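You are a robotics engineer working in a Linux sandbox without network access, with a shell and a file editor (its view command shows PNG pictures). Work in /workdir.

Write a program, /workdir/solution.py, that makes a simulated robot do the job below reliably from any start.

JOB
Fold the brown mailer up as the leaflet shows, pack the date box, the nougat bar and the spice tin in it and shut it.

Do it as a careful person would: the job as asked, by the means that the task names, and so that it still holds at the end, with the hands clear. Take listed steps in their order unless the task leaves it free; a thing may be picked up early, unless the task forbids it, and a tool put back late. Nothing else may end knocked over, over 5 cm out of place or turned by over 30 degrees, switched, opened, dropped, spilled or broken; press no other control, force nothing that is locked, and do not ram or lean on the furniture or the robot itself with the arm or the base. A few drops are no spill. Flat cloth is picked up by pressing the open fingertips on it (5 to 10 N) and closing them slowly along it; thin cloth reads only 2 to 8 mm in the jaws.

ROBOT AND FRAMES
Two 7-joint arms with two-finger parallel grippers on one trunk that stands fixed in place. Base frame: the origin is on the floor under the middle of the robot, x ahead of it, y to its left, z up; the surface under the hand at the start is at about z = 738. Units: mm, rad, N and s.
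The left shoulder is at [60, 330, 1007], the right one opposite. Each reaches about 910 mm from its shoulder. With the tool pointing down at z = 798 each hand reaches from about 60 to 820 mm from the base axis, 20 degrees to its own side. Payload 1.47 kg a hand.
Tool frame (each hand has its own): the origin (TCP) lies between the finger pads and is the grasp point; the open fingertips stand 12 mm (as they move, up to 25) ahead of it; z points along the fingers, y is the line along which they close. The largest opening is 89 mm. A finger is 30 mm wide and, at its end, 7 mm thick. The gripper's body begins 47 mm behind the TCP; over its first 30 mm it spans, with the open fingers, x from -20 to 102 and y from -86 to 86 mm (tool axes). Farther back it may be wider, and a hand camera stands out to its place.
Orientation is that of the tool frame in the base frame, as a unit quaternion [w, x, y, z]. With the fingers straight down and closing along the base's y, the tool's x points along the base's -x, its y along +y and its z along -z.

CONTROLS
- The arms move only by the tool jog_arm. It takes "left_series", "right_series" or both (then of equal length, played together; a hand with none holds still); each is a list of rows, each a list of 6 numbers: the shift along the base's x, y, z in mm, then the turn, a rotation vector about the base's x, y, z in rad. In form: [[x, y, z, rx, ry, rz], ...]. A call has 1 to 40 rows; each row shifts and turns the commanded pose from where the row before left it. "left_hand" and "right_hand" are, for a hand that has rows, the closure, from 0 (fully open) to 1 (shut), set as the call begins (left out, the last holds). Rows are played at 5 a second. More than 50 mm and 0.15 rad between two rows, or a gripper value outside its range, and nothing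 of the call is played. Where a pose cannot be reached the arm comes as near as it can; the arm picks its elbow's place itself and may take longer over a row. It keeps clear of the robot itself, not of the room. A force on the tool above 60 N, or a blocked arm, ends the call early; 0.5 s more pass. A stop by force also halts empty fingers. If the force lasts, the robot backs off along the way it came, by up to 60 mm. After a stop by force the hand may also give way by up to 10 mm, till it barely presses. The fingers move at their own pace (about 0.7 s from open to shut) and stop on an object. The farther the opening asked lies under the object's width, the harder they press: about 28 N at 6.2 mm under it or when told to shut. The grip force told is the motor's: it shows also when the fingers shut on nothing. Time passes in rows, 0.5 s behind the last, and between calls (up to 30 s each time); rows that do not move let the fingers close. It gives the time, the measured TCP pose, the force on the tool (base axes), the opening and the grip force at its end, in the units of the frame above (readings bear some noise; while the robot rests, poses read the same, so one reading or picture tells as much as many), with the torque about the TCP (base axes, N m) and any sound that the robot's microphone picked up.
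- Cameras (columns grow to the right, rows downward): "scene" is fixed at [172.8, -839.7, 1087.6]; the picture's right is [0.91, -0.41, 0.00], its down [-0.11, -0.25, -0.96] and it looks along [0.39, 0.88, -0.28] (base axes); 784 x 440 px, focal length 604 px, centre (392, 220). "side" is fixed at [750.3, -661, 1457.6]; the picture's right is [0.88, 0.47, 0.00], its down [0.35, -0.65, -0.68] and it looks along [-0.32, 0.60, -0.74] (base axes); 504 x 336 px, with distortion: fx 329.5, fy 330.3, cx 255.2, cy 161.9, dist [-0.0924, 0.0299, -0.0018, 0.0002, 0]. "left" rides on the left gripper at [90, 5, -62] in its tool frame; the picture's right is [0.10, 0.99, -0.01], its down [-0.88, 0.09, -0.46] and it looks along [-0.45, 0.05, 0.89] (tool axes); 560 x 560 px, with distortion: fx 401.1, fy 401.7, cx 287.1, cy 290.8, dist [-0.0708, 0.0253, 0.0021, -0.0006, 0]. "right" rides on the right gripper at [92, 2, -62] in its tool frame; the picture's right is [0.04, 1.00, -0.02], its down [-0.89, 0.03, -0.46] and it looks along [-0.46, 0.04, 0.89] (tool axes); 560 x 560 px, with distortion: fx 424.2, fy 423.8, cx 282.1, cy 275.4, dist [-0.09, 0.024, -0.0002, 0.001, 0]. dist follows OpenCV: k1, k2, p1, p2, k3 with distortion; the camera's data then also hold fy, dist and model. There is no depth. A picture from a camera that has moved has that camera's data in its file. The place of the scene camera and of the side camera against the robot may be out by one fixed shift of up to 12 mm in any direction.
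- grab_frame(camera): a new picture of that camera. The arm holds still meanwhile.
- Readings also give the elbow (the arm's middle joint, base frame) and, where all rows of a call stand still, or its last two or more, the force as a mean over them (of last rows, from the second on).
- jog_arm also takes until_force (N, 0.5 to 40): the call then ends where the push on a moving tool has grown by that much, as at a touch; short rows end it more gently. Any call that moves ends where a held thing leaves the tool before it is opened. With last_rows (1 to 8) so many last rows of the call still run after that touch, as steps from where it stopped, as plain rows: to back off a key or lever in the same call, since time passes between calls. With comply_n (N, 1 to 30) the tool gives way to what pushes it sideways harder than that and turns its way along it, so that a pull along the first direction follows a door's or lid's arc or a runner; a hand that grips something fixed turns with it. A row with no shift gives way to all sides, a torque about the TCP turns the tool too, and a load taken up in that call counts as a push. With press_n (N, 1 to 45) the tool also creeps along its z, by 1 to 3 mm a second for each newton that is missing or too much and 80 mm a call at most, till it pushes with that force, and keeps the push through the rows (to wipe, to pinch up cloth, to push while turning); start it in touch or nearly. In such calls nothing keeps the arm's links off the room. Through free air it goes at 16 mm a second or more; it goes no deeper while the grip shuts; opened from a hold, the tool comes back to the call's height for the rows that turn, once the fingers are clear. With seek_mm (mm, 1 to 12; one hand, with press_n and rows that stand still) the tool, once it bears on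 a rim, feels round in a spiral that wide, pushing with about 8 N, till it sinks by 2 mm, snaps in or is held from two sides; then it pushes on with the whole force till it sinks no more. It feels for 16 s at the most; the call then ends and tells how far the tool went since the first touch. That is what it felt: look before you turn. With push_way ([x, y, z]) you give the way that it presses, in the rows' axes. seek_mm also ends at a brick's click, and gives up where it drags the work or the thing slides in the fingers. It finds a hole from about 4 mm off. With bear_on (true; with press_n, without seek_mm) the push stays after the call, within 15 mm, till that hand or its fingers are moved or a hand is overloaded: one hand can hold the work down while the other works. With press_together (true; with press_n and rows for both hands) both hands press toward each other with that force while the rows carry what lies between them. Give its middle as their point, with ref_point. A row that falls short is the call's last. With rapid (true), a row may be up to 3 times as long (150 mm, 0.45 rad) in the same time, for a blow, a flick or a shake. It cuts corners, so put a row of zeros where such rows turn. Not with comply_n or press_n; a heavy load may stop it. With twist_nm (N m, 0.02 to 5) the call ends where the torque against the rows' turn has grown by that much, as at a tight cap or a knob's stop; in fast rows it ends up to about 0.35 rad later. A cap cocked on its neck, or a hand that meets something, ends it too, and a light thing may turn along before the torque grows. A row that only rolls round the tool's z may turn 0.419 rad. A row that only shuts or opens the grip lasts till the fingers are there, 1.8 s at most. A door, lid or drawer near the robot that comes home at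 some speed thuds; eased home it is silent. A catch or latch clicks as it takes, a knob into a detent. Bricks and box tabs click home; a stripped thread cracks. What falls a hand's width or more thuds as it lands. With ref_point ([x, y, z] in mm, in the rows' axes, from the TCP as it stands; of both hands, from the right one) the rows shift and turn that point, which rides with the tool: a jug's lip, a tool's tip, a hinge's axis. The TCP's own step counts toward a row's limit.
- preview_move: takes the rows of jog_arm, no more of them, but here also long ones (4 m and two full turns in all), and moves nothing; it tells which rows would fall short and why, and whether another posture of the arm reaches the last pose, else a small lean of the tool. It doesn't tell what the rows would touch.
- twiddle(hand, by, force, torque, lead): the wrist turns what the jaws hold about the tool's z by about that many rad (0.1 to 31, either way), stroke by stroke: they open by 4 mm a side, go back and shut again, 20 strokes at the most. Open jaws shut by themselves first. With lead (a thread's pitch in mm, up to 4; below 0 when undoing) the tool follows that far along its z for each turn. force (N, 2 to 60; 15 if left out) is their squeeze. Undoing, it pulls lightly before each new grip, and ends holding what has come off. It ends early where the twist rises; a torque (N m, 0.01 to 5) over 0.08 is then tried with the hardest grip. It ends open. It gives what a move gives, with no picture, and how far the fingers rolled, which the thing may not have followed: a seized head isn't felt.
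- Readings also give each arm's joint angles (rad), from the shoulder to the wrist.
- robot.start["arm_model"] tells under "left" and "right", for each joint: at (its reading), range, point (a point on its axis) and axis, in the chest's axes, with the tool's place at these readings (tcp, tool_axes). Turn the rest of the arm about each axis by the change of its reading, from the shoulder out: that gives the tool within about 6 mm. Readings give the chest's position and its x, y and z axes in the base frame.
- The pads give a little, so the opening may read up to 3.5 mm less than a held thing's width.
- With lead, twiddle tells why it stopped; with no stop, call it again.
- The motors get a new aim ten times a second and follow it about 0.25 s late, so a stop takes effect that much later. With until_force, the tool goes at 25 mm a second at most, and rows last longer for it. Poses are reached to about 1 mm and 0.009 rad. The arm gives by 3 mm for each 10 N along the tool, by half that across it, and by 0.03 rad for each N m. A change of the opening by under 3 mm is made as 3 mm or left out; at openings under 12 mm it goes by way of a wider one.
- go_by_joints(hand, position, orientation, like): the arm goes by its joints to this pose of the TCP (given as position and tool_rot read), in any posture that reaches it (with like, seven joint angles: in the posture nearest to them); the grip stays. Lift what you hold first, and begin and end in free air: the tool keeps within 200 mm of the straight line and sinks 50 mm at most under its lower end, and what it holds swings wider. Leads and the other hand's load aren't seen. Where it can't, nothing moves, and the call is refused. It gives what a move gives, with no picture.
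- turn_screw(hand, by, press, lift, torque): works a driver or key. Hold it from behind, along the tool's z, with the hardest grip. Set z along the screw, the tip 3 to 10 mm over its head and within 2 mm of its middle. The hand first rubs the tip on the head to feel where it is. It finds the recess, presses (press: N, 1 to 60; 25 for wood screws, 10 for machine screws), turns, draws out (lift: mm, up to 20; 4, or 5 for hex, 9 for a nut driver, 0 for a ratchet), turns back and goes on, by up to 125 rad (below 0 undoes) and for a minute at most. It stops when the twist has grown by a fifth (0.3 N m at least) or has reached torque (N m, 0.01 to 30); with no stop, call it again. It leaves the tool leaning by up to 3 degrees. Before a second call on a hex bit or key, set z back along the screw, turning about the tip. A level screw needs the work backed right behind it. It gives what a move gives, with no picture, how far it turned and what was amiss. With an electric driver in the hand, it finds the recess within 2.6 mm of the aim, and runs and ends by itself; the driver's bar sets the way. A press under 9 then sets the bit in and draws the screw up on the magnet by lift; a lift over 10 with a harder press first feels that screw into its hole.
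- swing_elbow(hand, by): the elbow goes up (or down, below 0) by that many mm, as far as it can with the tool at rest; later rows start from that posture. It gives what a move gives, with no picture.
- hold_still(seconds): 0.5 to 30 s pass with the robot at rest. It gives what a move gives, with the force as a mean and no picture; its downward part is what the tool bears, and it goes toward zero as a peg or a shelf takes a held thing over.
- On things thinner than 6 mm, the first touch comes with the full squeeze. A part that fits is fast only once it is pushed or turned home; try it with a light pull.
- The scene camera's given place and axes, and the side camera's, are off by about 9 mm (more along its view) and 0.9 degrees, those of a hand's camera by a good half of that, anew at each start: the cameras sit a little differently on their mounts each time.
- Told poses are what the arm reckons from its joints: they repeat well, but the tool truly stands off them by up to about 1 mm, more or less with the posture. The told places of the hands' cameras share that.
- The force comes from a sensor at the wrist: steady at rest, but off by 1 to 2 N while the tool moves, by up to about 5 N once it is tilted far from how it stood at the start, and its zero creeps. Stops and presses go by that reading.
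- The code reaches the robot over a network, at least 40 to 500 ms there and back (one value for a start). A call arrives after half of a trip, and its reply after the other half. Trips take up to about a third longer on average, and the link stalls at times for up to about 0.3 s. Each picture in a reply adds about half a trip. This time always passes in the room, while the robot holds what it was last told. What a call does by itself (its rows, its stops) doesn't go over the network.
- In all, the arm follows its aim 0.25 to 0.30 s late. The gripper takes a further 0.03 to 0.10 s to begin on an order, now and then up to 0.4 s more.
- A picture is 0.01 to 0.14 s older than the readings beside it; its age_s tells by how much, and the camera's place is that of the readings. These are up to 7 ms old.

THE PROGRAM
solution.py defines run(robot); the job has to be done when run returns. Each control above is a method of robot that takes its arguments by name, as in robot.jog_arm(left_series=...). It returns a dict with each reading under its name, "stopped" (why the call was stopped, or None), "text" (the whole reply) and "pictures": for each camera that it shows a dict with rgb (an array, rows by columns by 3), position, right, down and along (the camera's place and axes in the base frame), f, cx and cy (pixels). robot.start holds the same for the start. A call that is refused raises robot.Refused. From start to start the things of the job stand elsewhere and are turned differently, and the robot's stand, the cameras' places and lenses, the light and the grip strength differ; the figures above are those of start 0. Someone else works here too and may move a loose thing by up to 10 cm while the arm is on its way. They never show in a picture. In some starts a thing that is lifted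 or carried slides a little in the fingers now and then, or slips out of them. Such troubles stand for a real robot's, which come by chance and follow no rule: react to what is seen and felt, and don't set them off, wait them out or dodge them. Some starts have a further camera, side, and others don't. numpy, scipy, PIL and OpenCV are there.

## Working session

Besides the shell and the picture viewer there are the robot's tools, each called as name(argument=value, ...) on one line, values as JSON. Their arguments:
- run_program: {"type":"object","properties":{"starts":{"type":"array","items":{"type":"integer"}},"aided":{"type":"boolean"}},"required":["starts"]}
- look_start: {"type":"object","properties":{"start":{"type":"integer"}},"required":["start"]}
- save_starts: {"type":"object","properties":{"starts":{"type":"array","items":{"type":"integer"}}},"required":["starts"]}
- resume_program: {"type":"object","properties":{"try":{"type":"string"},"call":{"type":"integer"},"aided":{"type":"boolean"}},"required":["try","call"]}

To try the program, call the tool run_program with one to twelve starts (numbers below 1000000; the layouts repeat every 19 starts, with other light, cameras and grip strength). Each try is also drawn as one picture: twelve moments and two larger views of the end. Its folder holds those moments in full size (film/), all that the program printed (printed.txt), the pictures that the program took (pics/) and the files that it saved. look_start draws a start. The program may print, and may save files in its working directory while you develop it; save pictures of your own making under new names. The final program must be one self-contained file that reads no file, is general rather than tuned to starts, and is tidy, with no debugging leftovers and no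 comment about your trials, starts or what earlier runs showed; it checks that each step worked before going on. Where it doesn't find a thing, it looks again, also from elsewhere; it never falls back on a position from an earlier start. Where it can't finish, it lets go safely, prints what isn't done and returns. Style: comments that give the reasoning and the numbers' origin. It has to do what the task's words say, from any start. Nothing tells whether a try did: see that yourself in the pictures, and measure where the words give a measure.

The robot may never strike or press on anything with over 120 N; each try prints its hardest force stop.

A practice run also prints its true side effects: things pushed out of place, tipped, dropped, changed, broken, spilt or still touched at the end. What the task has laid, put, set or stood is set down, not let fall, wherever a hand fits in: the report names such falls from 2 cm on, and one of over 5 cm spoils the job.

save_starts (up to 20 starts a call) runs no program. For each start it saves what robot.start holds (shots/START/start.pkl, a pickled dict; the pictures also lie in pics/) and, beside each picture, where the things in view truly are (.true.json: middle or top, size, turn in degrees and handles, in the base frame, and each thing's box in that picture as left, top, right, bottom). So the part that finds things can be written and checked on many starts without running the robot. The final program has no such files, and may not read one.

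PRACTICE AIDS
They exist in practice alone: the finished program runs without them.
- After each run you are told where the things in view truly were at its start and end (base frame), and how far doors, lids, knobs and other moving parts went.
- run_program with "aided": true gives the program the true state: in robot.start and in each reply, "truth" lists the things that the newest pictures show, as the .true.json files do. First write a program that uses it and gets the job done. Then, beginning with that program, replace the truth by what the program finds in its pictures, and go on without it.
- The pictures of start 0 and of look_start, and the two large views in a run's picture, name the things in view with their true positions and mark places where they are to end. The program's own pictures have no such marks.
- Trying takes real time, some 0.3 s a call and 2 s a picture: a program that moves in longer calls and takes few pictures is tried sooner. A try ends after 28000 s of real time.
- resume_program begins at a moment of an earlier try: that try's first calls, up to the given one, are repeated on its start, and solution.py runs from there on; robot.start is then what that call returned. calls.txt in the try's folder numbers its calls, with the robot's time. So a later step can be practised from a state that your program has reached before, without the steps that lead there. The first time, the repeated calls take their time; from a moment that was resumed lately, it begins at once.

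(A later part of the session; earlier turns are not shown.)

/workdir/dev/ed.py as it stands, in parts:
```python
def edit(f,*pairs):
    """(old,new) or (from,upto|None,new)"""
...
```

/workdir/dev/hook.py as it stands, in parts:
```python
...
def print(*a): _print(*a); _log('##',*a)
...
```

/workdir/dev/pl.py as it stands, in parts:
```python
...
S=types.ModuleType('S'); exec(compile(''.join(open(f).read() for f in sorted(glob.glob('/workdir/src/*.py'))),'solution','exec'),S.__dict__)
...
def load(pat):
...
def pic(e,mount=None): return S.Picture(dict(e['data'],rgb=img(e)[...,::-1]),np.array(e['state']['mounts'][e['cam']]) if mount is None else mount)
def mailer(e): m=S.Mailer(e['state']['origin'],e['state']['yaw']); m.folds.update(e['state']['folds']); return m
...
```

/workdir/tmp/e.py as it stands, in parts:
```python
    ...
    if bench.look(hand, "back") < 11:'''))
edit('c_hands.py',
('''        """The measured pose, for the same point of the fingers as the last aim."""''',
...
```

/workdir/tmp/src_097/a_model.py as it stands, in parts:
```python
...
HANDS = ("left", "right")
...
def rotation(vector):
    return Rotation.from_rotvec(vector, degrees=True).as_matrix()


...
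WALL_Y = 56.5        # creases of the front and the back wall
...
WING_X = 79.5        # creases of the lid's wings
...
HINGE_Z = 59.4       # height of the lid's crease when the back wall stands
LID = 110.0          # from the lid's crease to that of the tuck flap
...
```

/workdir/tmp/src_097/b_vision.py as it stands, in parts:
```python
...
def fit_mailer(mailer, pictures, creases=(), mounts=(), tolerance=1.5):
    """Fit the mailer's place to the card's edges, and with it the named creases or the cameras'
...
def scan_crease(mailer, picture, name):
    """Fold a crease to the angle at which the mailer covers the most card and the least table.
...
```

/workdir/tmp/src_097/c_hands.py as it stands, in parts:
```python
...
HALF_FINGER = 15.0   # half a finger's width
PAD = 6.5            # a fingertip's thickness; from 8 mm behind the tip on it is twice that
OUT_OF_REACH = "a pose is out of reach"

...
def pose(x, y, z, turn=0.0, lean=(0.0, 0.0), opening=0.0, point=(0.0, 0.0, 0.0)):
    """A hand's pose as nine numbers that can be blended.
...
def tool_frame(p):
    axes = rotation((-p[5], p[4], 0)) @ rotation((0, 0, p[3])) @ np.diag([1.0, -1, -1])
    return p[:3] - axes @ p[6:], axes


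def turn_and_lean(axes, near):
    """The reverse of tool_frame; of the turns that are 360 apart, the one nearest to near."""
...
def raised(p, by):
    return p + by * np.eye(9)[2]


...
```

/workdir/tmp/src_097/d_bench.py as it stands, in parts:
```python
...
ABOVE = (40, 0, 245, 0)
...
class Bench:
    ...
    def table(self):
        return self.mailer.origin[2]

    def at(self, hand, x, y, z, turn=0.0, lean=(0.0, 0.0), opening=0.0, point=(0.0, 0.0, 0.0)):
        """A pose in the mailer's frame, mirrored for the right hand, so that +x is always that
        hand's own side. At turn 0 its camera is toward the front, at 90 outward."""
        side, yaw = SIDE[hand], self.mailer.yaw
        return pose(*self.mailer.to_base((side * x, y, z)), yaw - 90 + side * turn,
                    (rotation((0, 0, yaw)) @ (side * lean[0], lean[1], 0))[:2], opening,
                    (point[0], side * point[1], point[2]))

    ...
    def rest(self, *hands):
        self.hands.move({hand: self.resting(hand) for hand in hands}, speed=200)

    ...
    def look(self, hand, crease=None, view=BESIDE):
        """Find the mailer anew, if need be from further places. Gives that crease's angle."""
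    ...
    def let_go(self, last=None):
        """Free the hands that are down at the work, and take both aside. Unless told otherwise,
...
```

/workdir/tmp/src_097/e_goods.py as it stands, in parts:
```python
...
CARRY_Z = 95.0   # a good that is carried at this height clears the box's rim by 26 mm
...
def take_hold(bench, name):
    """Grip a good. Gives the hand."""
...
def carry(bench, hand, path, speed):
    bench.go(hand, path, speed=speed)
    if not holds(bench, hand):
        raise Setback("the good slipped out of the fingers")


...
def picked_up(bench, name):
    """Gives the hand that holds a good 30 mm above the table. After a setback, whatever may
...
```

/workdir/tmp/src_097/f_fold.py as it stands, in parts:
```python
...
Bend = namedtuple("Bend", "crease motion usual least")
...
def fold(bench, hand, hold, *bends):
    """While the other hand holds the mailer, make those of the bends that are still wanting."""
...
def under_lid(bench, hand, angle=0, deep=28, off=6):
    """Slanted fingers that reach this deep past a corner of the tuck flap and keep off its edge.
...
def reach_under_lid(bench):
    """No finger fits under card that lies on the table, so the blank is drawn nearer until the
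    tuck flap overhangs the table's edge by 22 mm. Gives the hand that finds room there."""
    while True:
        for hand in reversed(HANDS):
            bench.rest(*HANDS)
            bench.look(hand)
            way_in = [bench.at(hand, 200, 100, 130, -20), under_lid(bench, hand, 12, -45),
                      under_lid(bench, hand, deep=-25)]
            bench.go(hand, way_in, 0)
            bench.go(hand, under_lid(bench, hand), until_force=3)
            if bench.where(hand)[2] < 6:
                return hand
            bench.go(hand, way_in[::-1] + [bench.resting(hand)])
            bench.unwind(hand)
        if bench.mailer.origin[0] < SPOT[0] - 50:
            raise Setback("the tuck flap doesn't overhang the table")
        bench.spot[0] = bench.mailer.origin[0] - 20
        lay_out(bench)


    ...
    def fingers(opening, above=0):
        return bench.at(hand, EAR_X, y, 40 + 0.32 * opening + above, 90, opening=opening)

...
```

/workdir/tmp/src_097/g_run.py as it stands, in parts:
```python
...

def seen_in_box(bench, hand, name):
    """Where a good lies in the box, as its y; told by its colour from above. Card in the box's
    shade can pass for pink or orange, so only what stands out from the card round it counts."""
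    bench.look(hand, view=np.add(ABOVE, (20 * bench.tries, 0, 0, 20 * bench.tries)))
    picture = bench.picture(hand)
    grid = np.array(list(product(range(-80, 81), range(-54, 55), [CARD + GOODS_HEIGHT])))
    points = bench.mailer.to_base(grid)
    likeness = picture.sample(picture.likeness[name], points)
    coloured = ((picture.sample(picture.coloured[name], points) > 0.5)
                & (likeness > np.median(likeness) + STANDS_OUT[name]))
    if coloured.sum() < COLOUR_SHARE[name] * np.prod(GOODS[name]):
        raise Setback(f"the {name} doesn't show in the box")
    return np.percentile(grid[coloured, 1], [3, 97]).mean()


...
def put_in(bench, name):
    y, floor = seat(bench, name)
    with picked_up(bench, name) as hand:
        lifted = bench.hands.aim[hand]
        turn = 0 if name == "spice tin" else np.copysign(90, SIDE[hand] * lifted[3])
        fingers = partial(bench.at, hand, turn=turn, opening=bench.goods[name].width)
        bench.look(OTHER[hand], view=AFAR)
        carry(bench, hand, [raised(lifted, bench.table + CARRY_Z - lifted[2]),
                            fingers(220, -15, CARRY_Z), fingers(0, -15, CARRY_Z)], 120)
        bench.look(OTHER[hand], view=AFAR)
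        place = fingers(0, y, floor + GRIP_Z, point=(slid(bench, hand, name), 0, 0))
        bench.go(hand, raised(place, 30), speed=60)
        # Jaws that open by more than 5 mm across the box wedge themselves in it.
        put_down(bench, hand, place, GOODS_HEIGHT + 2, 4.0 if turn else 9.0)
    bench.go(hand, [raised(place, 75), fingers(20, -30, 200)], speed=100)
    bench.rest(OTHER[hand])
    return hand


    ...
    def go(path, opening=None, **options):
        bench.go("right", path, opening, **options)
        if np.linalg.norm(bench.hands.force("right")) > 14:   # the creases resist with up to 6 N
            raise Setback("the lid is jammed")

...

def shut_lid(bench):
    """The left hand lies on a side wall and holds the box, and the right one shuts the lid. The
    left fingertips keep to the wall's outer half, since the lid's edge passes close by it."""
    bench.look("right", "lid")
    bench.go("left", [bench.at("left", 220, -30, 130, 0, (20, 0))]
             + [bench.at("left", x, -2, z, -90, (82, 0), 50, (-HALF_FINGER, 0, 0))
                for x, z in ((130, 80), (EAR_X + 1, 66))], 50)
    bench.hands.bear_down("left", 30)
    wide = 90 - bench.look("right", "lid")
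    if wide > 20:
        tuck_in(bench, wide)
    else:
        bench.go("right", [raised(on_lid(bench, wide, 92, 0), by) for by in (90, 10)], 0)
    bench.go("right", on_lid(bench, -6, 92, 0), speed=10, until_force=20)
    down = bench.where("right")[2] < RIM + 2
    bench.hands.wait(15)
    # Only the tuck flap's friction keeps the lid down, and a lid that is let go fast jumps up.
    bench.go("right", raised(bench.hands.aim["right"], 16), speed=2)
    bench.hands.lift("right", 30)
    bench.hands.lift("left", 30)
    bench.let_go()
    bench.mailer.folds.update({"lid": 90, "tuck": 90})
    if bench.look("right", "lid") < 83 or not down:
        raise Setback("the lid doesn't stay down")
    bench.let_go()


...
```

```bash
cd /workdir && sed -n 1,162p src/e_goods.py; sed -n 217,233p src/e_goods.py; sed -n 400,490p src/f_fold.py
```

```text
# ---------------------------------------------------------------------------------------------
# Handling the goods

GRIP_Z = 8.0     # fingertips above a good's foot: any deeper and they don't fit into the box
CARRY_Z = 95.0   # a good that is carried at this height clears the box's rim by 26 mm
TOUCH = 0.35     # empty jaws read a grip force of up to 0.3 N
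FIRM = 0.95      # the least grip force that carries the date box, which weighs 0.8 N
REACH = 625.0    # the largest stretch that is asked of an arm


def outline(good, margin=0.0):
    """Points all round a good's footprint."""
    x, y = np.clip(np.multiply(cos_sin(np.arange(0, 360, 22.5)), np.sqrt(2)), -1, 1)
    local = np.c_[x * (good.length / 2 + margin), y * (good.width / 2 + margin)]
    return good.centre + local @ rotation((0, 0, good.yaw))[:2, :2].T


def choose_grip(bench, name):
    """The hand and the pose that take a good across its width. The hand leans along the good
    only as far as its reach demands, and keeps camera and knuckles over bare table if it can."""
    good = bench.goods[name]
    ways = np.arange(0, 360, 30) if name == "spice tin" else good.yaw + np.array([0, 180])
    options = []
    for way in ways:
        along, across = np.array(cos_sin(way)), np.array(cos_sin(way + 90))
        knuckle = np.outer(good.width / 2 + np.arange(14, 50, 5), across)
        room = np.r_[np.outer(range(70, 150, 10), along), knuckle, -knuckle]
        crowded = np.sum(~bench.bare(good.centre + room))
        # Beyond 20 degrees toward the camera, the camera would touch the table.
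        for hand, lean in product(HANDS, range(-45, 21, 5)):
            middle = bearing(hand, good.centre)
            turn = nearest(way, middle)
            grip = pose(*good.centre, bench.table + GRIP_Z + abs(lean) / 8, turn, lean * along,
                        good.width)
            if (abs(turn - middle) <= 150 and SIDE[hand] * good.centre[1] > -100
                    and max(stretch(hand, grip), stretch(hand, raised(grip, 110))) <= REACH):
                options.append((3 * abs(lean) + 1.5 * crowded + abs(turn - middle) / 40
                                + stretch(hand, grip) / 50, hand, grip))
    if not options:
        raise Setback(f"the {name} is out of reach")
    return min(options, key=lambda option: option[0])[1:]


def holds(bench, hand):
    """The jaws are never told to shut fully on a good, so any force means that it is there."""
    return bench.hands.squeeze(hand) > TOUCH


def close_gently(bench, hand, name):
    """A carton can crack when the jaws are asked for 0.8 mm less than where they first touch it,
    so they creep up on it and stop after 0.4 to 0.55 mm. They make no step under 3 mm, and so open
    again before each one. Closings come out light and firm by turns; the last has to be firm."""
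    opening = max(bench.goods[name].width, GOODS[name][1]) + 2.0
    least, touches = opening - 12, []
    while opening > least:
        bench.hands.grip(hand, opening + 3.3)
        bench.hands.grip(hand, opening)
        touches.append(bench.hands.squeeze(hand))
        if max(touches[-3:]) <= TOUCH:   # at most, one finger has nudged it toward the middle
            touches = []
        deep = len(touches) >= 15 or len(touches) >= 10 and np.mean(touches[-4:]) > FIRM
        if deep and touches[-1] > max(FIRM, max(touches[-3:]) - 0.4):
            return
        opening -= 0.015 if deep else 0.04 if touches else 0.15
    raise Setback(f"the {name} isn't between the fingers")


def look_closely(bench, hand, name, grip, height):
    """The hand backs off along its fingers, so that it has the whole good in view even if it
    leans. A lamp's glare can hide a good from one place; 50 mm to the side, it has moved off."""
    _, across, along = tool_frame(grip)[1].T
    for sideways, higher in ((0, 0), (50, 40), (-50, 40), (0, 70)):
        shift = (height + higher) * along / along[2] + sideways * across
        good = find_good(name, bench.view({hand: grip + np.r_[shift, np.zeros(6)]}), bench.table)
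        if good is not None:
            return good
    return None


def take_hold(bench, name):
    """Grip a good. Gives the hand."""
    hand = None
    for _ in range(4):
        if hand:
            bench.go(hand, raised(bench.hands.aim[hand], 60))
        hand, grip = choose_grip(bench, name)
        # Someone may move it while the arm is on its way, so the last look is from just above.
        for height in (110, 40):
            before = bench.goods[name]
            good = look_closely(bench, hand, name, grip, height)
            if good is None:
                bench.survey()
                hand = None
                break
            bench.goods[name] = good
            shift = good.centre - before.centre
            turn = 0 if name == "spice tin" else nearest(good.yaw - before.yaw, 0, 180)
            if np.linalg.norm(shift) > 25 or abs(turn) > 12:
                break
            grip = grip + np.r_[shift, 0, turn, np.zeros(5)]
        else:
            break
    else:
        raise Setback(f"the {name} isn't where it was seen")
    bench.go(hand, raised(grip, 35))
    if bench.go(hand, grip, good.width + 26, until_force=4) and bench.where(hand)[2] > 15:
        raise Setback(f"a finger met something above the {name}")
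    if name == "spice tin":
        bench.hands.grip(hand, good.width - 6)
    else:
        close_gently(bench, hand, name)
    return hand


def carry(bench, hand, path, speed):
    bench.go(hand, path, speed=speed)
    if not holds(bench, hand):
        raise Setback("the good slipped out of the fingers")


def put_down(bench, hand, place, highest, play=9.0):
    """Lower the held good to the pose place until it bears. If that is no more than highest
    above place, the jaws open by play and leave it, slowly so as to take nothing along."""
    bench.go(hand, raised(place, -2), until_force=4)
    if bench.hands.measured(hand)[2] > place[2] + highest:
        raise Setback("the good met something on its way down")
    bench.hands.grip(hand, bench.hands.opening(hand) + play)
    bench.go(hand, raised(bench.hands.aim[hand], 24), speed=12)


@contextmanager
def picked_up(bench, name):
    """Gives the hand that holds a good 30 mm above the table. After a setback, whatever may
    still be in that hand is set down where it came from."""
    hand = take_hold(bench, name)
    grip = bench.hands.aim[hand]
    try:
        carry(bench, hand, raised(grip, 30), 40)
        if bench.hands.squeeze(hand) < FIRM and not bench.tries:
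            raise Setback("the grip is too slack for carrying")
        yield hand
    except Setback:
        here = bench.hands.aim[hand]
        if np.linalg.norm((here - grip)[:2]) > 10:
            bench.go(hand, [raised(p, bench.table + CARRY_Z - p[2]) for p in (here, grip)])
        put_down(bench, hand, grip, CARRY_Z)
        raise


# ---------------------------------------------------------------------------------------------
# Laying the work out

CELL = 5.0   # the table is mapped in cells this wide
CORNER = np.array([150.0, -750.0])
CELLS = CORNER + CELL * np.stack(np.meshgrid(np.arange(170), np.arange(300)), -1)
# Where the hands come low beside the mailer while they fold it at the spot.
ELBOW_ROOM = [(355, 215), (515, 285), (675, 215), (675, -215), (515, -285), (355, -215)]
# Inner corners of the blank's outline: between the ears and the side flaps, and behind the wings.
NOOKS = np.array(rectangle(-140, 140, -58.5, 58.5) + [(WING_X, 217.5), (-WING_X, 217.5)])




def set_aside(bench, name):
    free_place(bench, name, choose_grip(bench, name)[0])   # pick nothing up without a place for it
    with picked_up(bench, name) as hand:
        good = free_place(bench, name, hand)
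        lifted = bench.hands.aim[hand]
        middle = bearing(hand, good.centre)
        turn = nearest(good.yaw, np.clip(lifted[3], middle - 55, middle + 55), 180)
        lean = rotation((0, 0, turn - lifted[3]))[:2, :2] @ lifted[4:6]
        over = np.r_[good.centre, lifted[2], turn, lean, lifted[6:]]
        carry(bench, hand, over, 120)
        put_down(bench, hand, raised(over, -30), 12)
    bench.goods[name] = good
    bench.go(hand, raised(over, 90))




def hold_front(bench, hand):
    """Hold the box down by its front wall, where the hand is clear of the lid's flaps."""
    bench.go(hand, [bench.at(hand, 170, -70, 130, 60)]
             + [bench.at(hand, x, -WALL_Y, z, 90, (28, 0)) for x, z in ((55, 85), (46, 33))], 30)
    pinch(bench, hand, "front wall")
    bench.hands.bear_down(hand, 20)


def on_tuck(bench, hand, lid, tuck, away=0.0):
    """The pose that pinches the tuck flap from the side, with these angles of the two creases."""
    flap = rotation((lid + tuck, 0, 0))
    crease = np.array([0, WALL_Y, HINGE_Z]) + rotation((lid, 0, 0)) @ (0, 0, LID)
    turn, lean = turn_and_lean(flap @ tool_frame(pose(0, 0, 0, 180, (62, 0)))[1], 220)
    return bench.at(hand, *(crease + flap @ (42 + away, 0, 29 + away / 2)), turn - 270, lean)


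def pinch_tuck(bench, hand):
    fingers = partial(on_tuck, bench, hand, bench.mailer.folds["lid"], bench.mailer.folds["tuck"])
    bench.go(hand, [bench.at(hand, 210, 0, 200, -40, (30, 0)),
                    fingers(85), fingers(55), fingers(0)], 36)
    pinch(bench, hand, "tuck flap")


def bend_tuck(bench, hand):
    """The tuck flap is pinched and turned, and keeps about half of that bend."""
    fingers = partial(on_tuck, bench, hand)
    pinch_tuck(bench, hand)
    bench.go(hand, [fingers(-tuck / 10, tuck)
                    for tuck in np.linspace(bench.mailer.folds["tuck"], TUCKED, 11)])
    bench.go(hand, [fingers(*folds) for folds in np.linspace((-TUCKED / 10, TUCKED), (0, 60), 6)])
    bench.hands.grip(hand, 20)
    bench.go(hand, fingers(0, 60, 100))


def bend_wing(bench, hand):
    """A level hand sweeps the wing forward and in. Then one finger reaches behind the lid and the
    jaws squeeze the wing against it to 150 degrees, from where it returns to 90."""
    def finger(out, forward, opening=0.0):
        return bench.at(hand, WING_X + out, WALL_Y - forward, 135, -90, (80, 0), opening,
                        (HALF_FINGER, -opening / 2, 0))

    def behind(angle, radius):
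        # At first the wing's edge bears on the thick part of the finger, later on its tip.
        c, s = cos_sin(angle)
        thick = np.interp(angle, [30, 50], [1, 0])
        return finger(radius * c + 1.5 * s - 8.5 * thick,
                      radius * s - 1.5 * c - np.interp(angle, [80, 100], [PAD, -PAD]) - PAD * thick
                      + np.interp(angle, [0, 20, 90], [0, 7, 0]))

    bench.go(hand, [bench.at(hand, 230, -50, 140, 0, (20, 0)), finger(110, 0), finger(70, -28),
                    finger(30, -28)], 0)
    bench.go(hand, [behind(angle, np.interp(angle, [30, 50, 80, 100], [40, 36, 40, 30]))
                    for angle in range(0, 136, 15)], speed=40)
    bench.go(hand, [behind(110, 32), finger(30, 36)], speed=60)
    bench.go(hand, [finger(30, 36, 56)] * 2, 56)
    bench.go(hand, [finger(10, 36, 56), finger(-12, 35, 56), finger(-30, 27, 56)], speed=40)
    gap = CARD + 30 * np.tan(np.radians(180 - 156))
    bench.go(hand, [finger(-30, 27, 36)] * 2, 36)
    bench.go(hand, [finger(-30, gap - CARD / 2, gap)] * 2, gap)
    bench.hands.wait(8)
    bench.go(hand, [finger(-30, 26, 36)] * 2, 36)
    bench.go(hand, [finger(-15, 30, 36), finger(10, 30, 36)], speed=50)
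    bench.go(hand, finger(80, 30, 36))


def lean_lid(bench, hand):
    """The lid has to lean back by some 35 degrees for a hand with the date box to get past it."""
    fingers = partial(on_tuck, bench, hand)
    pinch_tuck(bench, hand)
    bench.go(hand, [fingers(lid, 65) for lid in np.linspace(bench.mailer.folds["lid"], -70, 8)])
    bench.hands.wait(5)
    bench.go(hand, [fingers(-55, 65), fingers(-40, 60)])
    bench.hands.grip(hand, 20)
    bench.go(hand, fingers(-40, 60, 100))


def fold_left_flaps(bench):
    fold(bench, "left", hold_front,
         Bend("tuck", bend_tuck, 58, 46), Bend("left wing", bend_wing, 90, 65))


def fold_right_flaps(bench):
    fold(bench, "right", hold_front,
         Bend("right wing", bend_wing, 90, 65), Bend("lid", lean_lid, -39, -30))
```

```bash
cd /workdir; dev/st 097_start166 16 1 150 | head -14; dev/st 097_start166 12 0 150 | grep '^@' | head; sed -n 1,29p src/a_model.py | tail -16; sed -n 50,69p src/a_model.py
```

```text
== 16 shut the lid (try 1) call 806 t1597
 807 shut_lid:1755/look t1600 R[-149.4 -0.3 256.5]F[0 -1 0]w88.7/0.1 
@808 look [536.5 -2.6 749.2 112.5]  sh[0.02 0.17 0.35 0.88] F=89 B=89 L=8 T=58 LW=94 RW=92
 809 shut_lid:1756 t1608 L[85.9 -1.3 80.9]F[1 -0 -0]w49.6/0.1 
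 810 shut_lid:1759/bear_down t1609 L[86.9 -1.8 75.7]F[5 3 30]w50.3/1.9 
 811 shut_lid:1760/look t1611 L[86.9 -1.8 75.7]F[4 4 32]w50.8/2.3 R[-149.7 0.4 256.3]F[-0 -1 0]w88.7/0 
@812 look [536.1 -2.5 749.2 113.3]  sh[0.87 0.87 0.87 0.87] F=89 B=89 L=8 T=58 LW=94 RW=92
 813 tuck_in:1738 t1615 L[86.6 -3.5 75.7]F[5 4 32]w50.8/2.4 R[1.4 18.3 157.9]F[0 -0 0]w88.7/0 
 814 tuck_in:1739 t1618 L[82.9 -5.1 75.3]F[-4 -2 27]w49.6/0 R[0.7 -54.5 139.6]F[-6 19 24]w89.2/0.9 
## Setback while trying to shut the lid: the lid is jammed
 815 ease_off:589 t1620 L[82.3 -7.0 75.1]F[-5 -5 28]w50.3/0.3 R[1.6 -61.2 139.8]F[-4 13 8]w89.2/1 
 816 free:746/lift t1621 L[83.2 -6.1 75.2]F[-2 -2 30]w49.6/0.1 R[1.6 -65.7 228.1]F[-0 -1 0]w88.7/0 
 817 ease_off:589 t1622 L[90.3 -1.6 73.4]F[-1 1 2]w67.2/0 
 818 free:746/lift t1624 L[180.1 -3.5 80.3]F[1 -0 -0]w67.7/0.1 
@465 look [519.3 12.5 749.2 92.6]  sh[0.79 0.79] F=89 B=89 T=58 LW=94
@470 look [522.2 12.4 749.2 92.6]  sh[0.72 0.72 0.72 0.72] F=89 B=89 T=58 LW=94
@484 look [520.1 13.7 749.2 92.1]  sh[0.70 0.73 0.70 0.73] F=89 B=89 T=58 LW=94 RW=92
@486 look [520.7 13.4 749.2 92.7]  sh[0.74 0.74 0.74 0.74] F=89 B=89 T=58 LW=94 RW=92
@496 look [519.4 13.2 749.2 92.3]  sh[0.66 0.67 0.66 0.67] F=89 B=89 L=-38 T=58 LW=94 RW=92
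from contextlib import contextmanager, suppress
from copy import deepcopy
from functools import partial
from itertools import product

import cv2
import numpy as np
from scipy.ndimage import binary_closing, distance_transform_edt, map_coordinates, uniform_filter1d
from scipy.optimize import least_squares
from scipy.spatial.transform import Rotation

HANDS = ("left", "right")
SIDE = {"left": 1, "right": -1}
OTHER = {"left": "right", "right": "left"}



# ---------------------------------------------------------------------------------------------
# The mailer

# Measures of the die cut. The creases lie in the middle of the card's thickness.
CARD = 3.0
WALL_Y = 56.5        # creases of the front and the back wall
WALL = 59.0          # height of the front wall
EAR_X = 87.3         # creases of the ears, and the middle of a finished side wall
SIDE_X = 90.7        # creases of the outer side walls
WING_X = 79.5        # creases of the lid's wings
TUCK_X = 75.0        # side edges of the tuck flap
HINGE_Z = 59.4       # height of the lid's crease when the back wall stands
LID = 110.0          # from the lid's crease to that of the tuck flap
RIM = 61.0           # height of the finished box
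PIVOT = np.array([0.0, 49.0, 0.0])   # middle of the smallest circle (235 mm) round the blank

Panel = namedtuple("Panel", "parent hinge axis outline")
```

```bash
cd /workdir && python - <<'E'
import sys; sys.path.insert(0,'dev')
from ed import edit
edit('f_fold.py',
("""            bench.go(hand, under_lid(bench, hand), until_force=3)
""","""            # The table is hard, and a touch at full speed would be a blow of up to 100 N.
            bench.go(hand, under_lid(bench, hand), speed=7, until_force=3)
"""))
edit('e_goods.py',
('''    """Gives the hand that holds a good 30 mm above the table. After a setback, whatever may
    still be in that hand is set down where it came from."""
    hand = take_hold(bench, name)
    grip = bench.hands.aim[hand]
''','''    """Gives the hand that holds a good 30 mm above the table, and a list for the corners of its
    way. After a setback, whatever may still be in that hand goes back that way and is set down."""
    hand = take_hold(bench, name)
    grip, corners = bench.hands.aim[hand], []
'''),
("        yield hand\n","        yield hand, corners\n"),
("""            bench.go(hand, [raised(p, bench.table + CARRY_Z - p[2]) for p in (here, grip)])
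""","""            bench.go(hand, [raised(p, bench.table + CARRY_Z - p[2])
                            for p in (here, *reversed(corners), grip)])
"""),
("    with picked_up(bench, name) as hand:\n        good = free_place","    with picked_up(bench, name) as (hand, _):\n        good = free_place"))
edit('g_run.py',
("    with picked_up(bench, name) as hand:\n","    with picked_up(bench, name) as (hand, corners):\n"),
("""        carry(bench, hand, [raised(lifted, bench.table + CARRY_Z - lifted[2]),
                            fingers(220, -15, CARRY_Z), fingers(0, -15, CARRY_Z)], 120)
""","""        corners.append(fingers(220, -15, CARRY_Z))   # from here the hand gets past the lid's wing
        carry(bench, hand, [raised(lifted, bench.table + CARRY_Z - lifted[2]), *corners,
                            fingers(0, -15, CARRY_Z)], 120)
"""))
E
sed -n 279,334p src/e_goods.py
cat > tmp/ws.py <<'E'
import sys; sys.path.insert(0,'dev')
from pl import *
from copy import deepcopy
from multiprocessing import Pool
def f(e):
    p=pic(e); out=[]
    m0=mailer(e); S.fit_mailer(m0,[p])
    for w in ('left wing','right wing'):
        m=deepcopy(m0); S.scan_crease(m,p,w); out.append(int(m.folds[w]))
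    return '%s %s %s'%(e['run'][4:].replace('start',''),e['cam'][0],out)
L=[]
for r in ('092','095','097'):
    last={}
    for e in load(r):
        if 'seen_in_box' in e['who']: last[e['run'],e['cam']]=e
    L+=last.values()
print('; '.join(Pool(4).map(f,L)))
E
python tmp/ws.py
```

```text
def slide_blank(bench):
    """A fingertip in each of two opposite nooks cages the blank, so it follows the hands however
    well it slides on the table."""
    def fingers(hand, mailer, gap, z):
        return in_nook(mailer, nooks[hand], turns[hand], gap, z)

    nooks, stages = next_stroke(bench)
    turns = {hand: half_turns(hand, nooks[hand], stages) for hand in HANDS}
    pictures = bench.view({hand: fingers(hand, bench.mailer, 14, 130) for hand in HANDS})
    if fit_mailer(bench.mailer, pictures, tolerance=8) < 0.4:
        return   # it was moved meanwhile, and the next survey tells where to
    bench.hands.move({hand: [fingers(hand, bench.mailer, 14, z) for z in (60, 30, 8)]
                      for hand in HANDS}, dict.fromkeys(HANDS, 0))
    # Where the nook lies beyond the table's edge, the finger meets nothing.
    level = dict.fromkeys(HANDS, 0.2)
    for hand in HANDS:
        if bench.go(hand, fingers(hand, bench.mailer, 14, -5), speed=15, until_force=3):
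            level[hand] = bench.where(hand)[2] - 0.4
        bench.hands.resync(hand)
    if max(level.values()) < 8:
        bench.hands.move({hand: [fingers(hand, bench.mailer, gap, level[hand]) for gap in (14, 0)]
                          for hand in HANDS}, speed=30)
        bench.hands.move({hand: [fingers(hand, stage, 0, level[hand]) for stage in stages]
                          + [fingers(hand, stages[-1], gap, level[hand]) for gap in (0, 3, 6)]
                          for hand in HANDS}, until_force=15)
    bench.hands.move({hand: raised(bench.hands.aim[hand], 100) for hand in HANDS})


def feel_height(bench):
    """Set the open fingers on the blank's middle, to learn how high the table is."""
    pivot = bench.mailer.to_base(PIVOT)
    hand = "left" if pivot[1] > 0 else "right"
    on = pose(*pivot, SIDE[hand] * 90, opening=FULL)
    bench.hands.move({hand: raised(on, 150), OTHER[hand]: aside(bench, OTHER[hand])},
                     dict.fromkeys(HANDS, FULL), speed=220)
    bench.go(hand, raised(on, 35))
    if not bench.go(hand, raised(on, -25), until_force=4):
        raise Setback("the fingers didn't meet the blank")
    bench.mailer.origin[2] += bench.where(hand)[2] - CARD
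    bench.hands.lift(hand, 120)


def calibrate(bench):
    """The cameras' told places are some 5 mm out, and the folds need about 2. The flat blank,
    seen from three sides and heights, is the target that shows how each camera really sits."""
    feel_height(bench)
    pictures = []
    middle = np.clip(bench.mailer.to_base(PIVOT)[1], -60, 60)
    for x, y, z, turn in ((450, 150, 300, -165), (570, 150, 260, -15), (490, 130, 190, 90)):
        pictures += bench.view({hand: pose(x, middle + side * y, bench.table + z, side * turn)
                                for hand, side in SIDE.items()})
    search_mailer(bench.mailer, pictures, (120, 120), 40)
    if fit_mailer(bench.mailer, pictures, mounts=list(bench.mounts.values())) < 0.4:
        raise Setback("the blank's edges don't show well enough")

118 l [90, 92]; 118 r [88, 94]; 122 l [94, 88]; 122 r [90, 92]; 125 l [92, 90]; 125 r [96, 92]; 127 r [86, 86]; 127 l [90, 86]; 128 r [92, 92]; 128 l [94, 88]; 132 l [92, 86]; 132 r [86, 92]; 133 l [92, 90]; 133 r [90, 90]; 119 l [92, 90]; 119 r [90, 90]; 123 r [90, 92]; 123 l [92, 90]; 126 r [90, 94]; 126 l [94, 92]; 130 l [94, 88]; 130 r [90, 90]; 131 r [90, 92]; 131 l [92, 88]; 135 r [88, 90]; 135 l [92, 88]; 139 r [88, 90]; 139 l [92, 86]; 148 l [96, 90]; 148 r [92, 92]; 152 l [94, 90]; 152 r [90, 92]; 153 l [92, 86]; 153 r [86, 90]; 155 r [90, 90]; 155 l [92, 88]; 159 r [90, 92]; 159 l [94, 90]; 160 l [94, 90]; 160 r [92, 92]; 162 r [90, 92]; 162 l [92, 88]; 163 l [92, 92]; 163 r [92, 92]; 165 r [88, 90]; 165 l [92, 86]; 166 r [98, 52]; 166 l [96, 90]; 170 l [94, 88]; 170 r [90, 92]
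```

```bash
cd /workdir && python - <<'E'
import sys; sys.path.insert(0,'dev')
from ed import edit
edit('e_goods.py',
("fingers(hand, bench.mailer, 14, -5), speed=15, until_force=3)","fingers(hand, bench.mailer, 14, -5), speed=FEEL, until_force=3)"),
("raised(on, -25), until_force=4)","raised(on, -25), speed=FEEL, until_force=4)"))
edit('c_hands.py',
('OUT_OF_REACH = "a pose','FEEL = 8.0           # mm/s toward the table: at 25 mm/s a touch on it is a blow of up to 100 N\nOUT_OF_REACH = "a pose'))
edit('f_fold.py',
("""            # The table is hard, and a touch at full speed would be a blow of up to 100 N.
            bench.go(hand, under_lid(bench, hand), speed=7, until_force=3)
""","""            bench.go(hand, under_lid(bench, hand), speed=FEEL, until_force=3)
"""),
('''def on_tuck(bench, hand, lid, tuck, away=0.0):''','''def pinch_tuck''','''def sideways(bench, hand, place, roll, lean, **fingers):
    """A hand that points inward, leaning this far, and is rolled forward as the lid's flaps are."""
    axes = rotation((roll, 0, 0)) @ tool_frame(pose(0, 0, 0, 180, (lean, 0)))[1]
    turn, lean = turn_and_lean(axes, 220)
    return bench.at(hand, *np.add(place, (0, WALL_Y, HINGE_Z)), turn - 270, lean, **fingers)


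def on_tuck(bench, hand, lid, tuck, away=0.0):
    """The pose that pinches the tuck flap from the side, with these angles of the two creases."""
    on_flap = rotation((tuck, 0, 0)) @ (42 + away, 0, 29 + away / 2)
    return sideways(bench, hand, rotation((lid, 0, 0)) @ (on_flap + (0, 0, LID)), lid + tuck, 62)


'''),
('''        return bench.at(hand, WING_X + out, WALL_Y - forward, 135, -90, (80, 0), opening,
                        (HALF_FINGER, -opening / 2, 0))
''','''        lid = bench.mailer.folds["lid"]
        return sideways(bench, hand, rotation((lid, 0, 0)) @ (WING_X + out, -forward, 75.6), lid,
                        80, opening=opening, point=(HALF_FINGER, -opening / 2, 0))
'''))
edit('g_run.py',
('''def shut_lid(bench):''','''def check_wings(bench):
    """A wing that was brushed outward while packing would come down on the side wall's top."""
    for hand in HANDS:
        wing = Bend(f"{hand} wing", bend_wing, 90, 80)
        angle = bench.look(hand, wing.crease, ABOVE)
        bench.rest(hand)
        if angle < wing.least:
            with suppress(Setback):   # shutting the lid is worth a try all the same
                fold(bench, hand, hold_front, wing)
            bench.let_go()


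def shut_lid(bench):'''),
('''    bench.look("right", "lid")
    bench.go("left", [bench.at("left", 220''','''    if bench.look("right", "lid") < 20:
        bench.rest("right")
        check_wings(bench)
        bench.look("right", "lid")
    bench.go("left", [bench.at("left", 220'''))
E
grep -n '"lid"' src/*.py | cut -c1-140; sed -n 408,424p src/f_fold.py; dev/mk first=16 run=097_start166
```

```text
src/a_model.py:80:        "lid": ("back", (0, 114.4), (1, 0), rectangle(-WING_X, WING_X, 114.4, 224.3)),
src/a_model.py:81:        "tuck": ("lid", (0, 224.3), (1, 0), tuck + [(-x, y) for x, y in tuck[::-1]]),
src/a_model.py:87:                ("wing", "lid", WING_X, wing),
src/b_vision.py:190:    mailer.folds[name] = max(np.arange(-60.0 if name == "lid" else 0.0, 101, 2), key=score)
src/f_fold.py:424:    fingers = partial(on_tuck, bench, hand, bench.mailer.folds["lid"], bench.mailer.folds["tuck"])
src/f_fold.py:445:        lid = bench.mailer.folds["lid"]
src/f_fold.py:477:    bench.go(hand, [fingers(lid, 65) for lid in np.linspace(bench.mailer.folds["lid"], -70, 8)])
src/f_fold.py:491:         Bend("right wing", bend_wing, 90, 65), Bend("lid", lean_lid, -39, -30))
src/g_run.py:161:    if bench.look("right", "lid") < 20:
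src/g_run.py:164:        bench.look("right", "lid")
src/g_run.py:169:    wide = 90 - bench.look("right", "lid")
src/g_run.py:182:    bench.mailer.folds.update({"lid": 90, "tuck": 90})
src/g_run.py:183:    if bench.look("right", "lid") < 83 or not down:


def sideways(bench, hand, place, roll, lean, **fingers):
    """A hand that points inward, leaning this far, and is rolled forward as the lid's flaps are."""
    axes = rotation((roll, 0, 0)) @ tool_frame(pose(0, 0, 0, 180, (lean, 0)))[1]
    turn, lean = turn_and_lean(axes, 220)
    return bench.at(hand, *np.add(place, (0, WALL_Y, HINGE_Z)), turn - 270, lean, **fingers)


def on_tuck(bench, hand, lid, tuck, away=0.0):
    """The pose that pinches the tuck flap from the side, with these angles of the two creases."""
    on_flap = rotation((tuck, 0, 0)) @ (42 + away, 0, 29 + away / 2)
    return sideways(bench, hand, rotation((lid, 0, 0)) @ (on_flap + (0, 0, LID)), lid + tuck, 62)


def pinch_tuck(bench, hand):
    fingers = partial(on_tuck, bench, hand, bench.mailer.folds["lid"], bench.mailer.folds["tuck"])
resume at call 793
```

resume_program(try="097_start166", call=793)

```text
start 166: the program ran to its end; ended at 1732 s after 62 calls; force stops 2, the hardest at 103 N; side effects: none; picture: runs/098_start166/film.png
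truly, at the start (base frame, mm): brown mailer middle [456.0, -60.0, 751.0], turned 12.0 degrees; date box middle [467.0, -348.0, 758.0], turned -21.0 degrees; brown mailer inside top [455.0, -56.0, 752.0], turned 12.0 degrees; nougat bar middle [509.0, 308.0, 757.0], turned 8.0 degrees; spice tin middle [317.0, -236.0, 758.0], turned -60.0 degrees; brown mailer lid middle [421.0, 106.0, 751.0], turned to -0.0 degrees (shut 90.0, open 0.0); brown mailer tuck flap middle [404.0, 184.0, 751.0], turned to -0.0 degrees (shut 90.0, open 0.0); brown mailer right lid wing middle [519.0, 128.0, 751.0], turned to 0.0 degrees (shut 90.0, open 0.0); brown mailer back wall middle [438.0, 24.0, 751.0], turned to -0.0 degrees (shut 90.0, open 0.0); brown mailer left lid wing middle [322.0, 85.0, 751.0], turned to 0.0 degrees (shut 90.0, open 0.0); brown mailer right back ear middle [548.0, 46.0, 751.0], turned to 0.0 degrees (shut 90.0, open 0.0); brown mailer left front ear middle [364.0, -166.0, 751.0], turned to -0.0 degrees (shut 90.0, open 0.0); brown mailer front wall middle [474.0, -143.0, 751.0], turned to 0.0 degrees (shut 90.0, open 0.0); brown mailer left back ear middle [329.0, -1.0, 751.0], turned to 0.0 degrees (shut 90.0, open 0.0); brown mailer right outer wall middle [574.0, -35.0, 751.0], turned to -0.0 degrees (shut 90.0, open 0.0); brown mailer right wall top middle [605.0, -28.0, 751.0], turned to 0.0 degrees (shut 90.0, open 0.0)
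truly, at the end (base frame, mm): brown mailer middle [499.0, -24.0, 751.0], turned 90.0 degrees; date box middle [469.0, -25.0, 761.0], turned -90.0 degrees; brown mailer inside top [495.0, -24.0, 752.0], turned 90.0 degrees; nougat bar middle [518.0, -23.0, 760.0], turned 90.0 degrees; spice tin middle [487.0, -24.0, 779.0], turned -113.0 degrees; brown mailer left wall top middle [499.0, -111.0, 809.0], turned to 89.0 degrees (shut 90.0, open 0.0); brown mailer right wall top middle [499.0, 64.0, 809.0], turned to 89.2 degrees (shut 90.0, open 0.0); brown mailer left front ear middle [531.0, -111.0, 779.0], turned to 89.5 degrees (shut 90.0, open 0.0); brown mailer right front ear middle [531.0, 64.0, 779.0], turned to 89.5 degrees (shut 90.0, open 0.0); brown mailer left outer wall middle [499.0, -115.0, 780.0], turned to 89.5 degrees (shut 90.0, open 0.0); brown mailer right outer wall middle [499.0, 67.0, 780.0], turned to 89.5 degrees (shut 90.0, open 0.0); brown mailer left inner wall middle [499.0, -108.0, 781.0], turned to 90.3 degrees (shut 90.0, open 0.0); brown mailer left lid wing middle [498.0, -103.0, 785.0], turned to 91.1 degrees (shut 90.0, open 0.0); brown mailer right inner wall middle [499.0, 60.0, 781.0], turned to 90.1 degrees (shut 90.0, open 0.0); brown mailer right lid wing middle [498.0, 55.0, 785.0], turned to 91.4 degrees (shut 90.0, open 0.0); brown mailer left back ear middle [468.0, -111.0, 778.0], turned to 89.5 degrees (shut 90.0, open 0.0)
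truly, parts that move: brown mailer lid turns from 90 (shut) to 0 (open) degrees: -0 at the start, -71.4 to 91.3 on the way, 91.2 at the end; brown mailer tuck flap turns from 90 (shut) to 0 (open) degrees: -0 at the start, -0 to 115.6 on the way, 88.3 at the end; brown mailer right lid wing turns from 90 (shut) to 0 (open) degrees: 0 at the start, 0 to 154.3 on the way, 91.4 at the end; brown mailer back wall turns from 90 (shut) to 0 (open) degrees: -0 at the start, -0 to 131.8 on the way, 90.3 at the end; brown mailer left lid wing turns from 90 (shut) to 0 (open) degrees: 0 at the start, 0 to 153.4 on the way, 91.1 at the end; brown mailer right back ear turns from 90 (shut) to 0 (open) degrees: 0 at the start, 0 to 149.4 on the way, 89.5 at the end; brown mailer left front ear turns from 90 (shut) to 0 (open) degrees: -0 at the start, -0.8 to 154 on the way, 89.5 at the end; brown mailer front wall turns from 90 (shut) to 0 (open) degrees: 0 at the start, 0 to 129.5 on the way, 89.3 at the end
The mailer is folded, packed and shut.
```

```bash
cd /workdir && dev/st 098_start166 16 0 150 | sed -n 1,34p | cut -c1-140; dev/mk first=3 last=3 run=097_start162
```

```text
== 16 shut the lid (try 0) call 793 t1563
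 794 shut_lid:1776/look t1566 R[-150.5 0.4 257.4]F[-0 -1 -0]w88.7/0.1 
@795 look [498.7 -25.3 749.2 90.0]  sh[0.70 0.70 0.70 0.70] F=89 B=89 L=-38 T=58 LW=94 RW=92
 796 shut_lid:1777/rest t1570 R[-230.8 -51.4 162.5]F[-0 -1 0]w88.7/0 
 797 check_wings:1765/look t1572 L[39.6 0.0 257.0]F[1 0 -0]w88.4/0 
@798 look [499.3 -22.9 749.2 90.0]  sh[0.63 0.63 0.63 0.63] F=89 B=89 L=-38 T=58 LW=94 RW=92
 799 check_wings:1766/rest t1575 L[230.3 -50.5 161.3]F[1 0 -0]w88.4/0.1 
 800 check_wings:1765/look t1578 R[-39.7 -0.9 257.1]F[-0 -1 0]w88.7/0 
@801 look [500.1 -22.9 749.2 90.0]  sh[0.61 0.67 0.61 0.67] F=89 B=89 L=-38 T=58 LW=94 RW=50
 802 check_wings:1766/rest t1580 R[-230.8 -50.7 162.2]F[0 -1 -0]w88.7/0.1 
 803 fold:1135/look t1584 R[-210.7 -0.3 257.0]F[0 -1 0]w88.7/0.2 
@804 look [498.8 -24.5 749.2 90.0]  sh[0.85 0.85] F=89 B=89 L=-38 T=58 LW=94 RW=50
 805 hold_front:1527 t1588 L[46.9 -56.8 32.9]F[1 0 -1]w30.4/0 
 806 pinch:1340/grip t1590 L[46.4 -56.0 32.6]F[1 1 -0]w2.7/22 
 807 hold_front:1530/bear_down t1592 L[46.2 -55.7 32.1]F[-1 0 18]w3.2/22 
 808 fold:1141/look t1595 L[46.2 -55.6 32.1]F[-2 -0 19]w2.7/23 R[-41.3 -0.5 257.1]F[-0 -1 0]w88.7/0 
@809 look [500.2 -24.7 749.2 89.4]  sh[0.54 0.54 0.54 0.54] F=89 B=89 L=-38 T=58 LW=94 RW=52
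 810 bend_wing:1580 t1604 L[46.9 -53.6 32.0]F[-2 -1 18]w2.7/22 R[-112.8 115.7 90.6]F[-0 -0 1]w0.0/17 
 811 bend_wing:1582 t1608 L[46.9 -53.6 31.9]F[-1 -1 18]w2.7/22 R[-62.9 71.0 125.0]F[-2 -1 1]w0.0/17 
 812 bend_wing:1584 t1610 L[46.9 -53.6 31.9]F[-1 -0 18]w2.7/22 R[-112.2 65.0 130.0]F[-1 -0 1]w0.0/18 
 813 bend_wing:1585 t1612 L[46.9 -53.6 31.9]F[-1 -0 18]w2.7/23 R[-112.2 87.8 113.0]F[-0 -0 1]w55.9/0 
 814 bend_wing:1586 t1614 L[47.0 -53.6 31.9]F[-1 -0 18]w2.7/22 R[-52.9 93.8 107.3]F[-2 -1 1]w55.9/0.1 
 815 bend_wing:1588 t1615 L[47.0 -53.6 31.9]F[-1 -1 18]w2.7/22 R[-52.7 85.6 113.3]F[-1 -0 1]w36.0/0.6 
 816 bend_wing:1589 t1616 L[47.0 -53.6 31.9]F[-2 -1 18]w2.7/23 R[-52.6 88.6 111.8]F[-0 1 2]w17.2/1.5 
 817 bend_wing:1590/wait t1625 L[47.0 -53.5 31.9]F[-1 -1 18]w2.7/22 
 818 bend_wing:1591 t1626 L[47.1 -53.5 31.9]F[-1 -0 18]w2.7/22 R[-53.3 86.8 111.9]F[-1 -0 1]w36.0/0.3 
 819 bend_wing:1592 t1628 L[47.1 -53.5 31.9]F[-2 -2 18]w2.7/22 R[-92.1 84.1 114.7]F[-0 -0 1]w36.0/0.1 
 820 bend_wing:1593 t1630 L[47.1 -53.4 31.8]F[-1 -2 18]w2.7/22 R[-162.2 83.5 114.8]F[-0 -0 1]w36.0/0 
 821 fold:1147/rest t1635 L[47.1 -53.4 31.7]F[-2 -2 18]w2.7/22 R[-229.7 -53.0 149.9]F[0 -1 0]w36.0/0 
 822 fold:1148/look t1638 L[47.1 -53.4 31.7]F[-2 -1 18]w2.7/22 R[-40.2 -0.6 257.0]F[0 -1 -0]w88.4/0.2 
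@823 look [500.1 -24.0 749.2 89.4]  sh[0.49 0.53 0.49 0.53] F=89 B=89 L=-38 T=58 LW=94 RW=92
 824 ease_off:590 t1639 L[47.9 -51.2 25.1]F[1 0 -1]w20.7/0 
 825 free:747/lift t1641 L[48.6 -50.8 115.6]F[1 0 -1]w20.7/0 
 826 let_go:762 t1646 L[229.7 -47.3 148.8]F[0 0 -0]w20.7/0.1 R[-230.2 -53.1 162.5]F[0 -1 0]w88.4/0.1 
resume at call 136
```

resume_program(try="097_start162", call=136)

```text
start 162: the program ran to its end; ended at 404 s after 79 calls; force stops 2, the hardest at 83 N; side effects: none; picture: runs/099_start162/film.png
truly, at the start (base frame, mm): brown mailer middle [449.0, -32.0, 744.0], turned 169.0 degrees; date box middle [589.0, -384.0, 751.0], turned 119.0 degrees; brown mailer inside top [448.0, -36.0, 745.0], turned 169.0 degrees; nougat bar middle [487.0, 230.0, 751.0], turned 127.0 degrees; spice tin middle [440.0, -409.0, 752.0], turned -105.0 degrees; brown mailer front wall middle [466.0, 51.0, 744.0], turned to 0.0 degrees (shut 90.0, open 0.0); brown mailer left lid wing middle [514.0, -219.0, 744.0], turned to 0.0 degrees (shut 90.0, open 0.0); brown mailer right front ear middle [356.0, 72.0, 744.0], turned to -0.0 degrees (shut 90.0, open 0.0); brown mailer left front ear middle [576.0, 28.0, 744.0], turned to -0.0 degrees (shut 90.0, open 0.0); brown mailer tuck flap middle [400.0, -277.0, 744.0], turned to -0.0 degrees (shut 90.0, open 0.0); brown mailer right outer wall middle [331.0, -9.0, 744.0], turned to -0.0 degrees (shut 90.0, open 0.0); brown mailer left outer wall middle [567.0, -56.0, 744.0], turned to -0.0 degrees (shut 90.0, open 0.0); brown mailer back wall middle [432.0, -116.0, 744.0], turned to -0.0 degrees (shut 90.0, open 0.0); brown mailer lid middle [415.0, -199.0, 744.0], turned to -0.0 degrees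 (shut 90.0, open 0.0); brown mailer right wall top middle [300.0, -2.0, 744.0], turned to -0.0 degrees (shut 90.0, open 0.0); brown mailer left wall top middle [598.0, -63.0, 744.0], turned to 0.0 degrees (shut 90.0, open 0.0)
truly, at the end (base frame, mm): brown mailer middle [499.0, 0.0, 744.0], turned 90.0 degrees; date box middle [589.0, -384.0, 751.0], turned 119.0 degrees; brown mailer inside top [495.0, 0.0, 745.0], turned 90.0 degrees; nougat bar middle [477.0, 332.0, 751.0], turned 179.0 degrees; spice tin middle [440.0, -409.0, 752.0], turned -105.0 degrees; brown mailer left inner wall middle [498.0, -184.0, 744.0], turned to 0.0 degrees (shut 90.0, open 0.0); brown mailer right inner wall middle [500.0, 184.0, 744.0], turned to -0.0 degrees (shut 90.0, open 0.0); brown mailer left wall top middle [498.0, -153.0, 744.0], turned to 0.0 degrees (shut 90.0, open 0.0); brown mailer right wall top middle [500.0, 152.0, 744.0], turned to 0.0 degrees (shut 90.0, open 0.0); brown mailer left front ear middle [582.0, -113.0, 744.0], turned to 0.0 degrees (shut 90.0, open 0.0); brown mailer left outer wall middle [498.0, -120.0, 744.0], turned to 0.0 degrees (shut 90.0, open 0.0); brown mailer right outer wall middle [499.0, 120.0, 744.0], turned to 0.0 degrees (shut 90.0, open 0.0); brown mailer right front ear middle [583.0, 112.0, 744.0], turned to 0.0 degrees (shut 90.0, open 0.0); brown mailer left back ear middle [414.0, -112.0, 744.0], turned to 0.0 degrees (shut 90.0, open 0.0); brown mailer right back ear middle [415.0, 113.0, 744.0], turned to 0.0 degrees (shut 90.0, open 0.0); brown mailer front wall middle [584.0, -1.0, 744.0], turned to 0.0 degrees (shut 90.0, open 0.0)
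truly, parts that move: brown mailer front wall turns from 90 (shut) to 0 (open) degrees: 0 at the start, 0 to 0 on the way, 0 at the end; brown mailer left lid wing turns from 90 (shut) to 0 (open) degrees: 0 at the start, 0 to 0 on the way, 0 at the end; brown mailer right front ear turns from 90 (shut) to 0 (open) degrees: -0 at the start, -0 to -0 on the way, 0 at the end; brown mailer left front ear turns from 90 (shut) to 0 (open) degrees: -0 at the start, -0 to -0 on the way, 0 at the end; brown mailer tuck flap turns from 90 (shut) to 0 (open) degrees: -0 at the start, -0 to -0 on the way, -0 at the end; brown mailer right outer wall turns from 90 (shut) to 0 (open) degrees: -0 at the start, -0 to -0 on the way, 0 at the end; brown mailer left outer wall turns from 90 (shut) to 0 (open) degrees: -0 at the start, -0 to -0 on the way, 0 at the end; brown mailer back wall turns from 90 (shut) to 0 (open) degrees: -0 at the start, -0 to -0 on the way, -0 at the end
Setback while trying to lift the lid's edge: stopped in row 2 (right hand): the force on the tool passed its limit at 60 N (the readings are from after the stop); the commanded pose is now the measured one
Setback while trying to lift the lid's edge: a pose is out of reach
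Setback while trying to lift the lid's edge: stopped in row 2 (right hand): the force on the tool passed its limit at 83 N (the readings are from after the stop); the commanded pose is now the measured one
Setback while trying to lift the lid's edge: a pose is out of reach
Not done: lift the lid's edge
```

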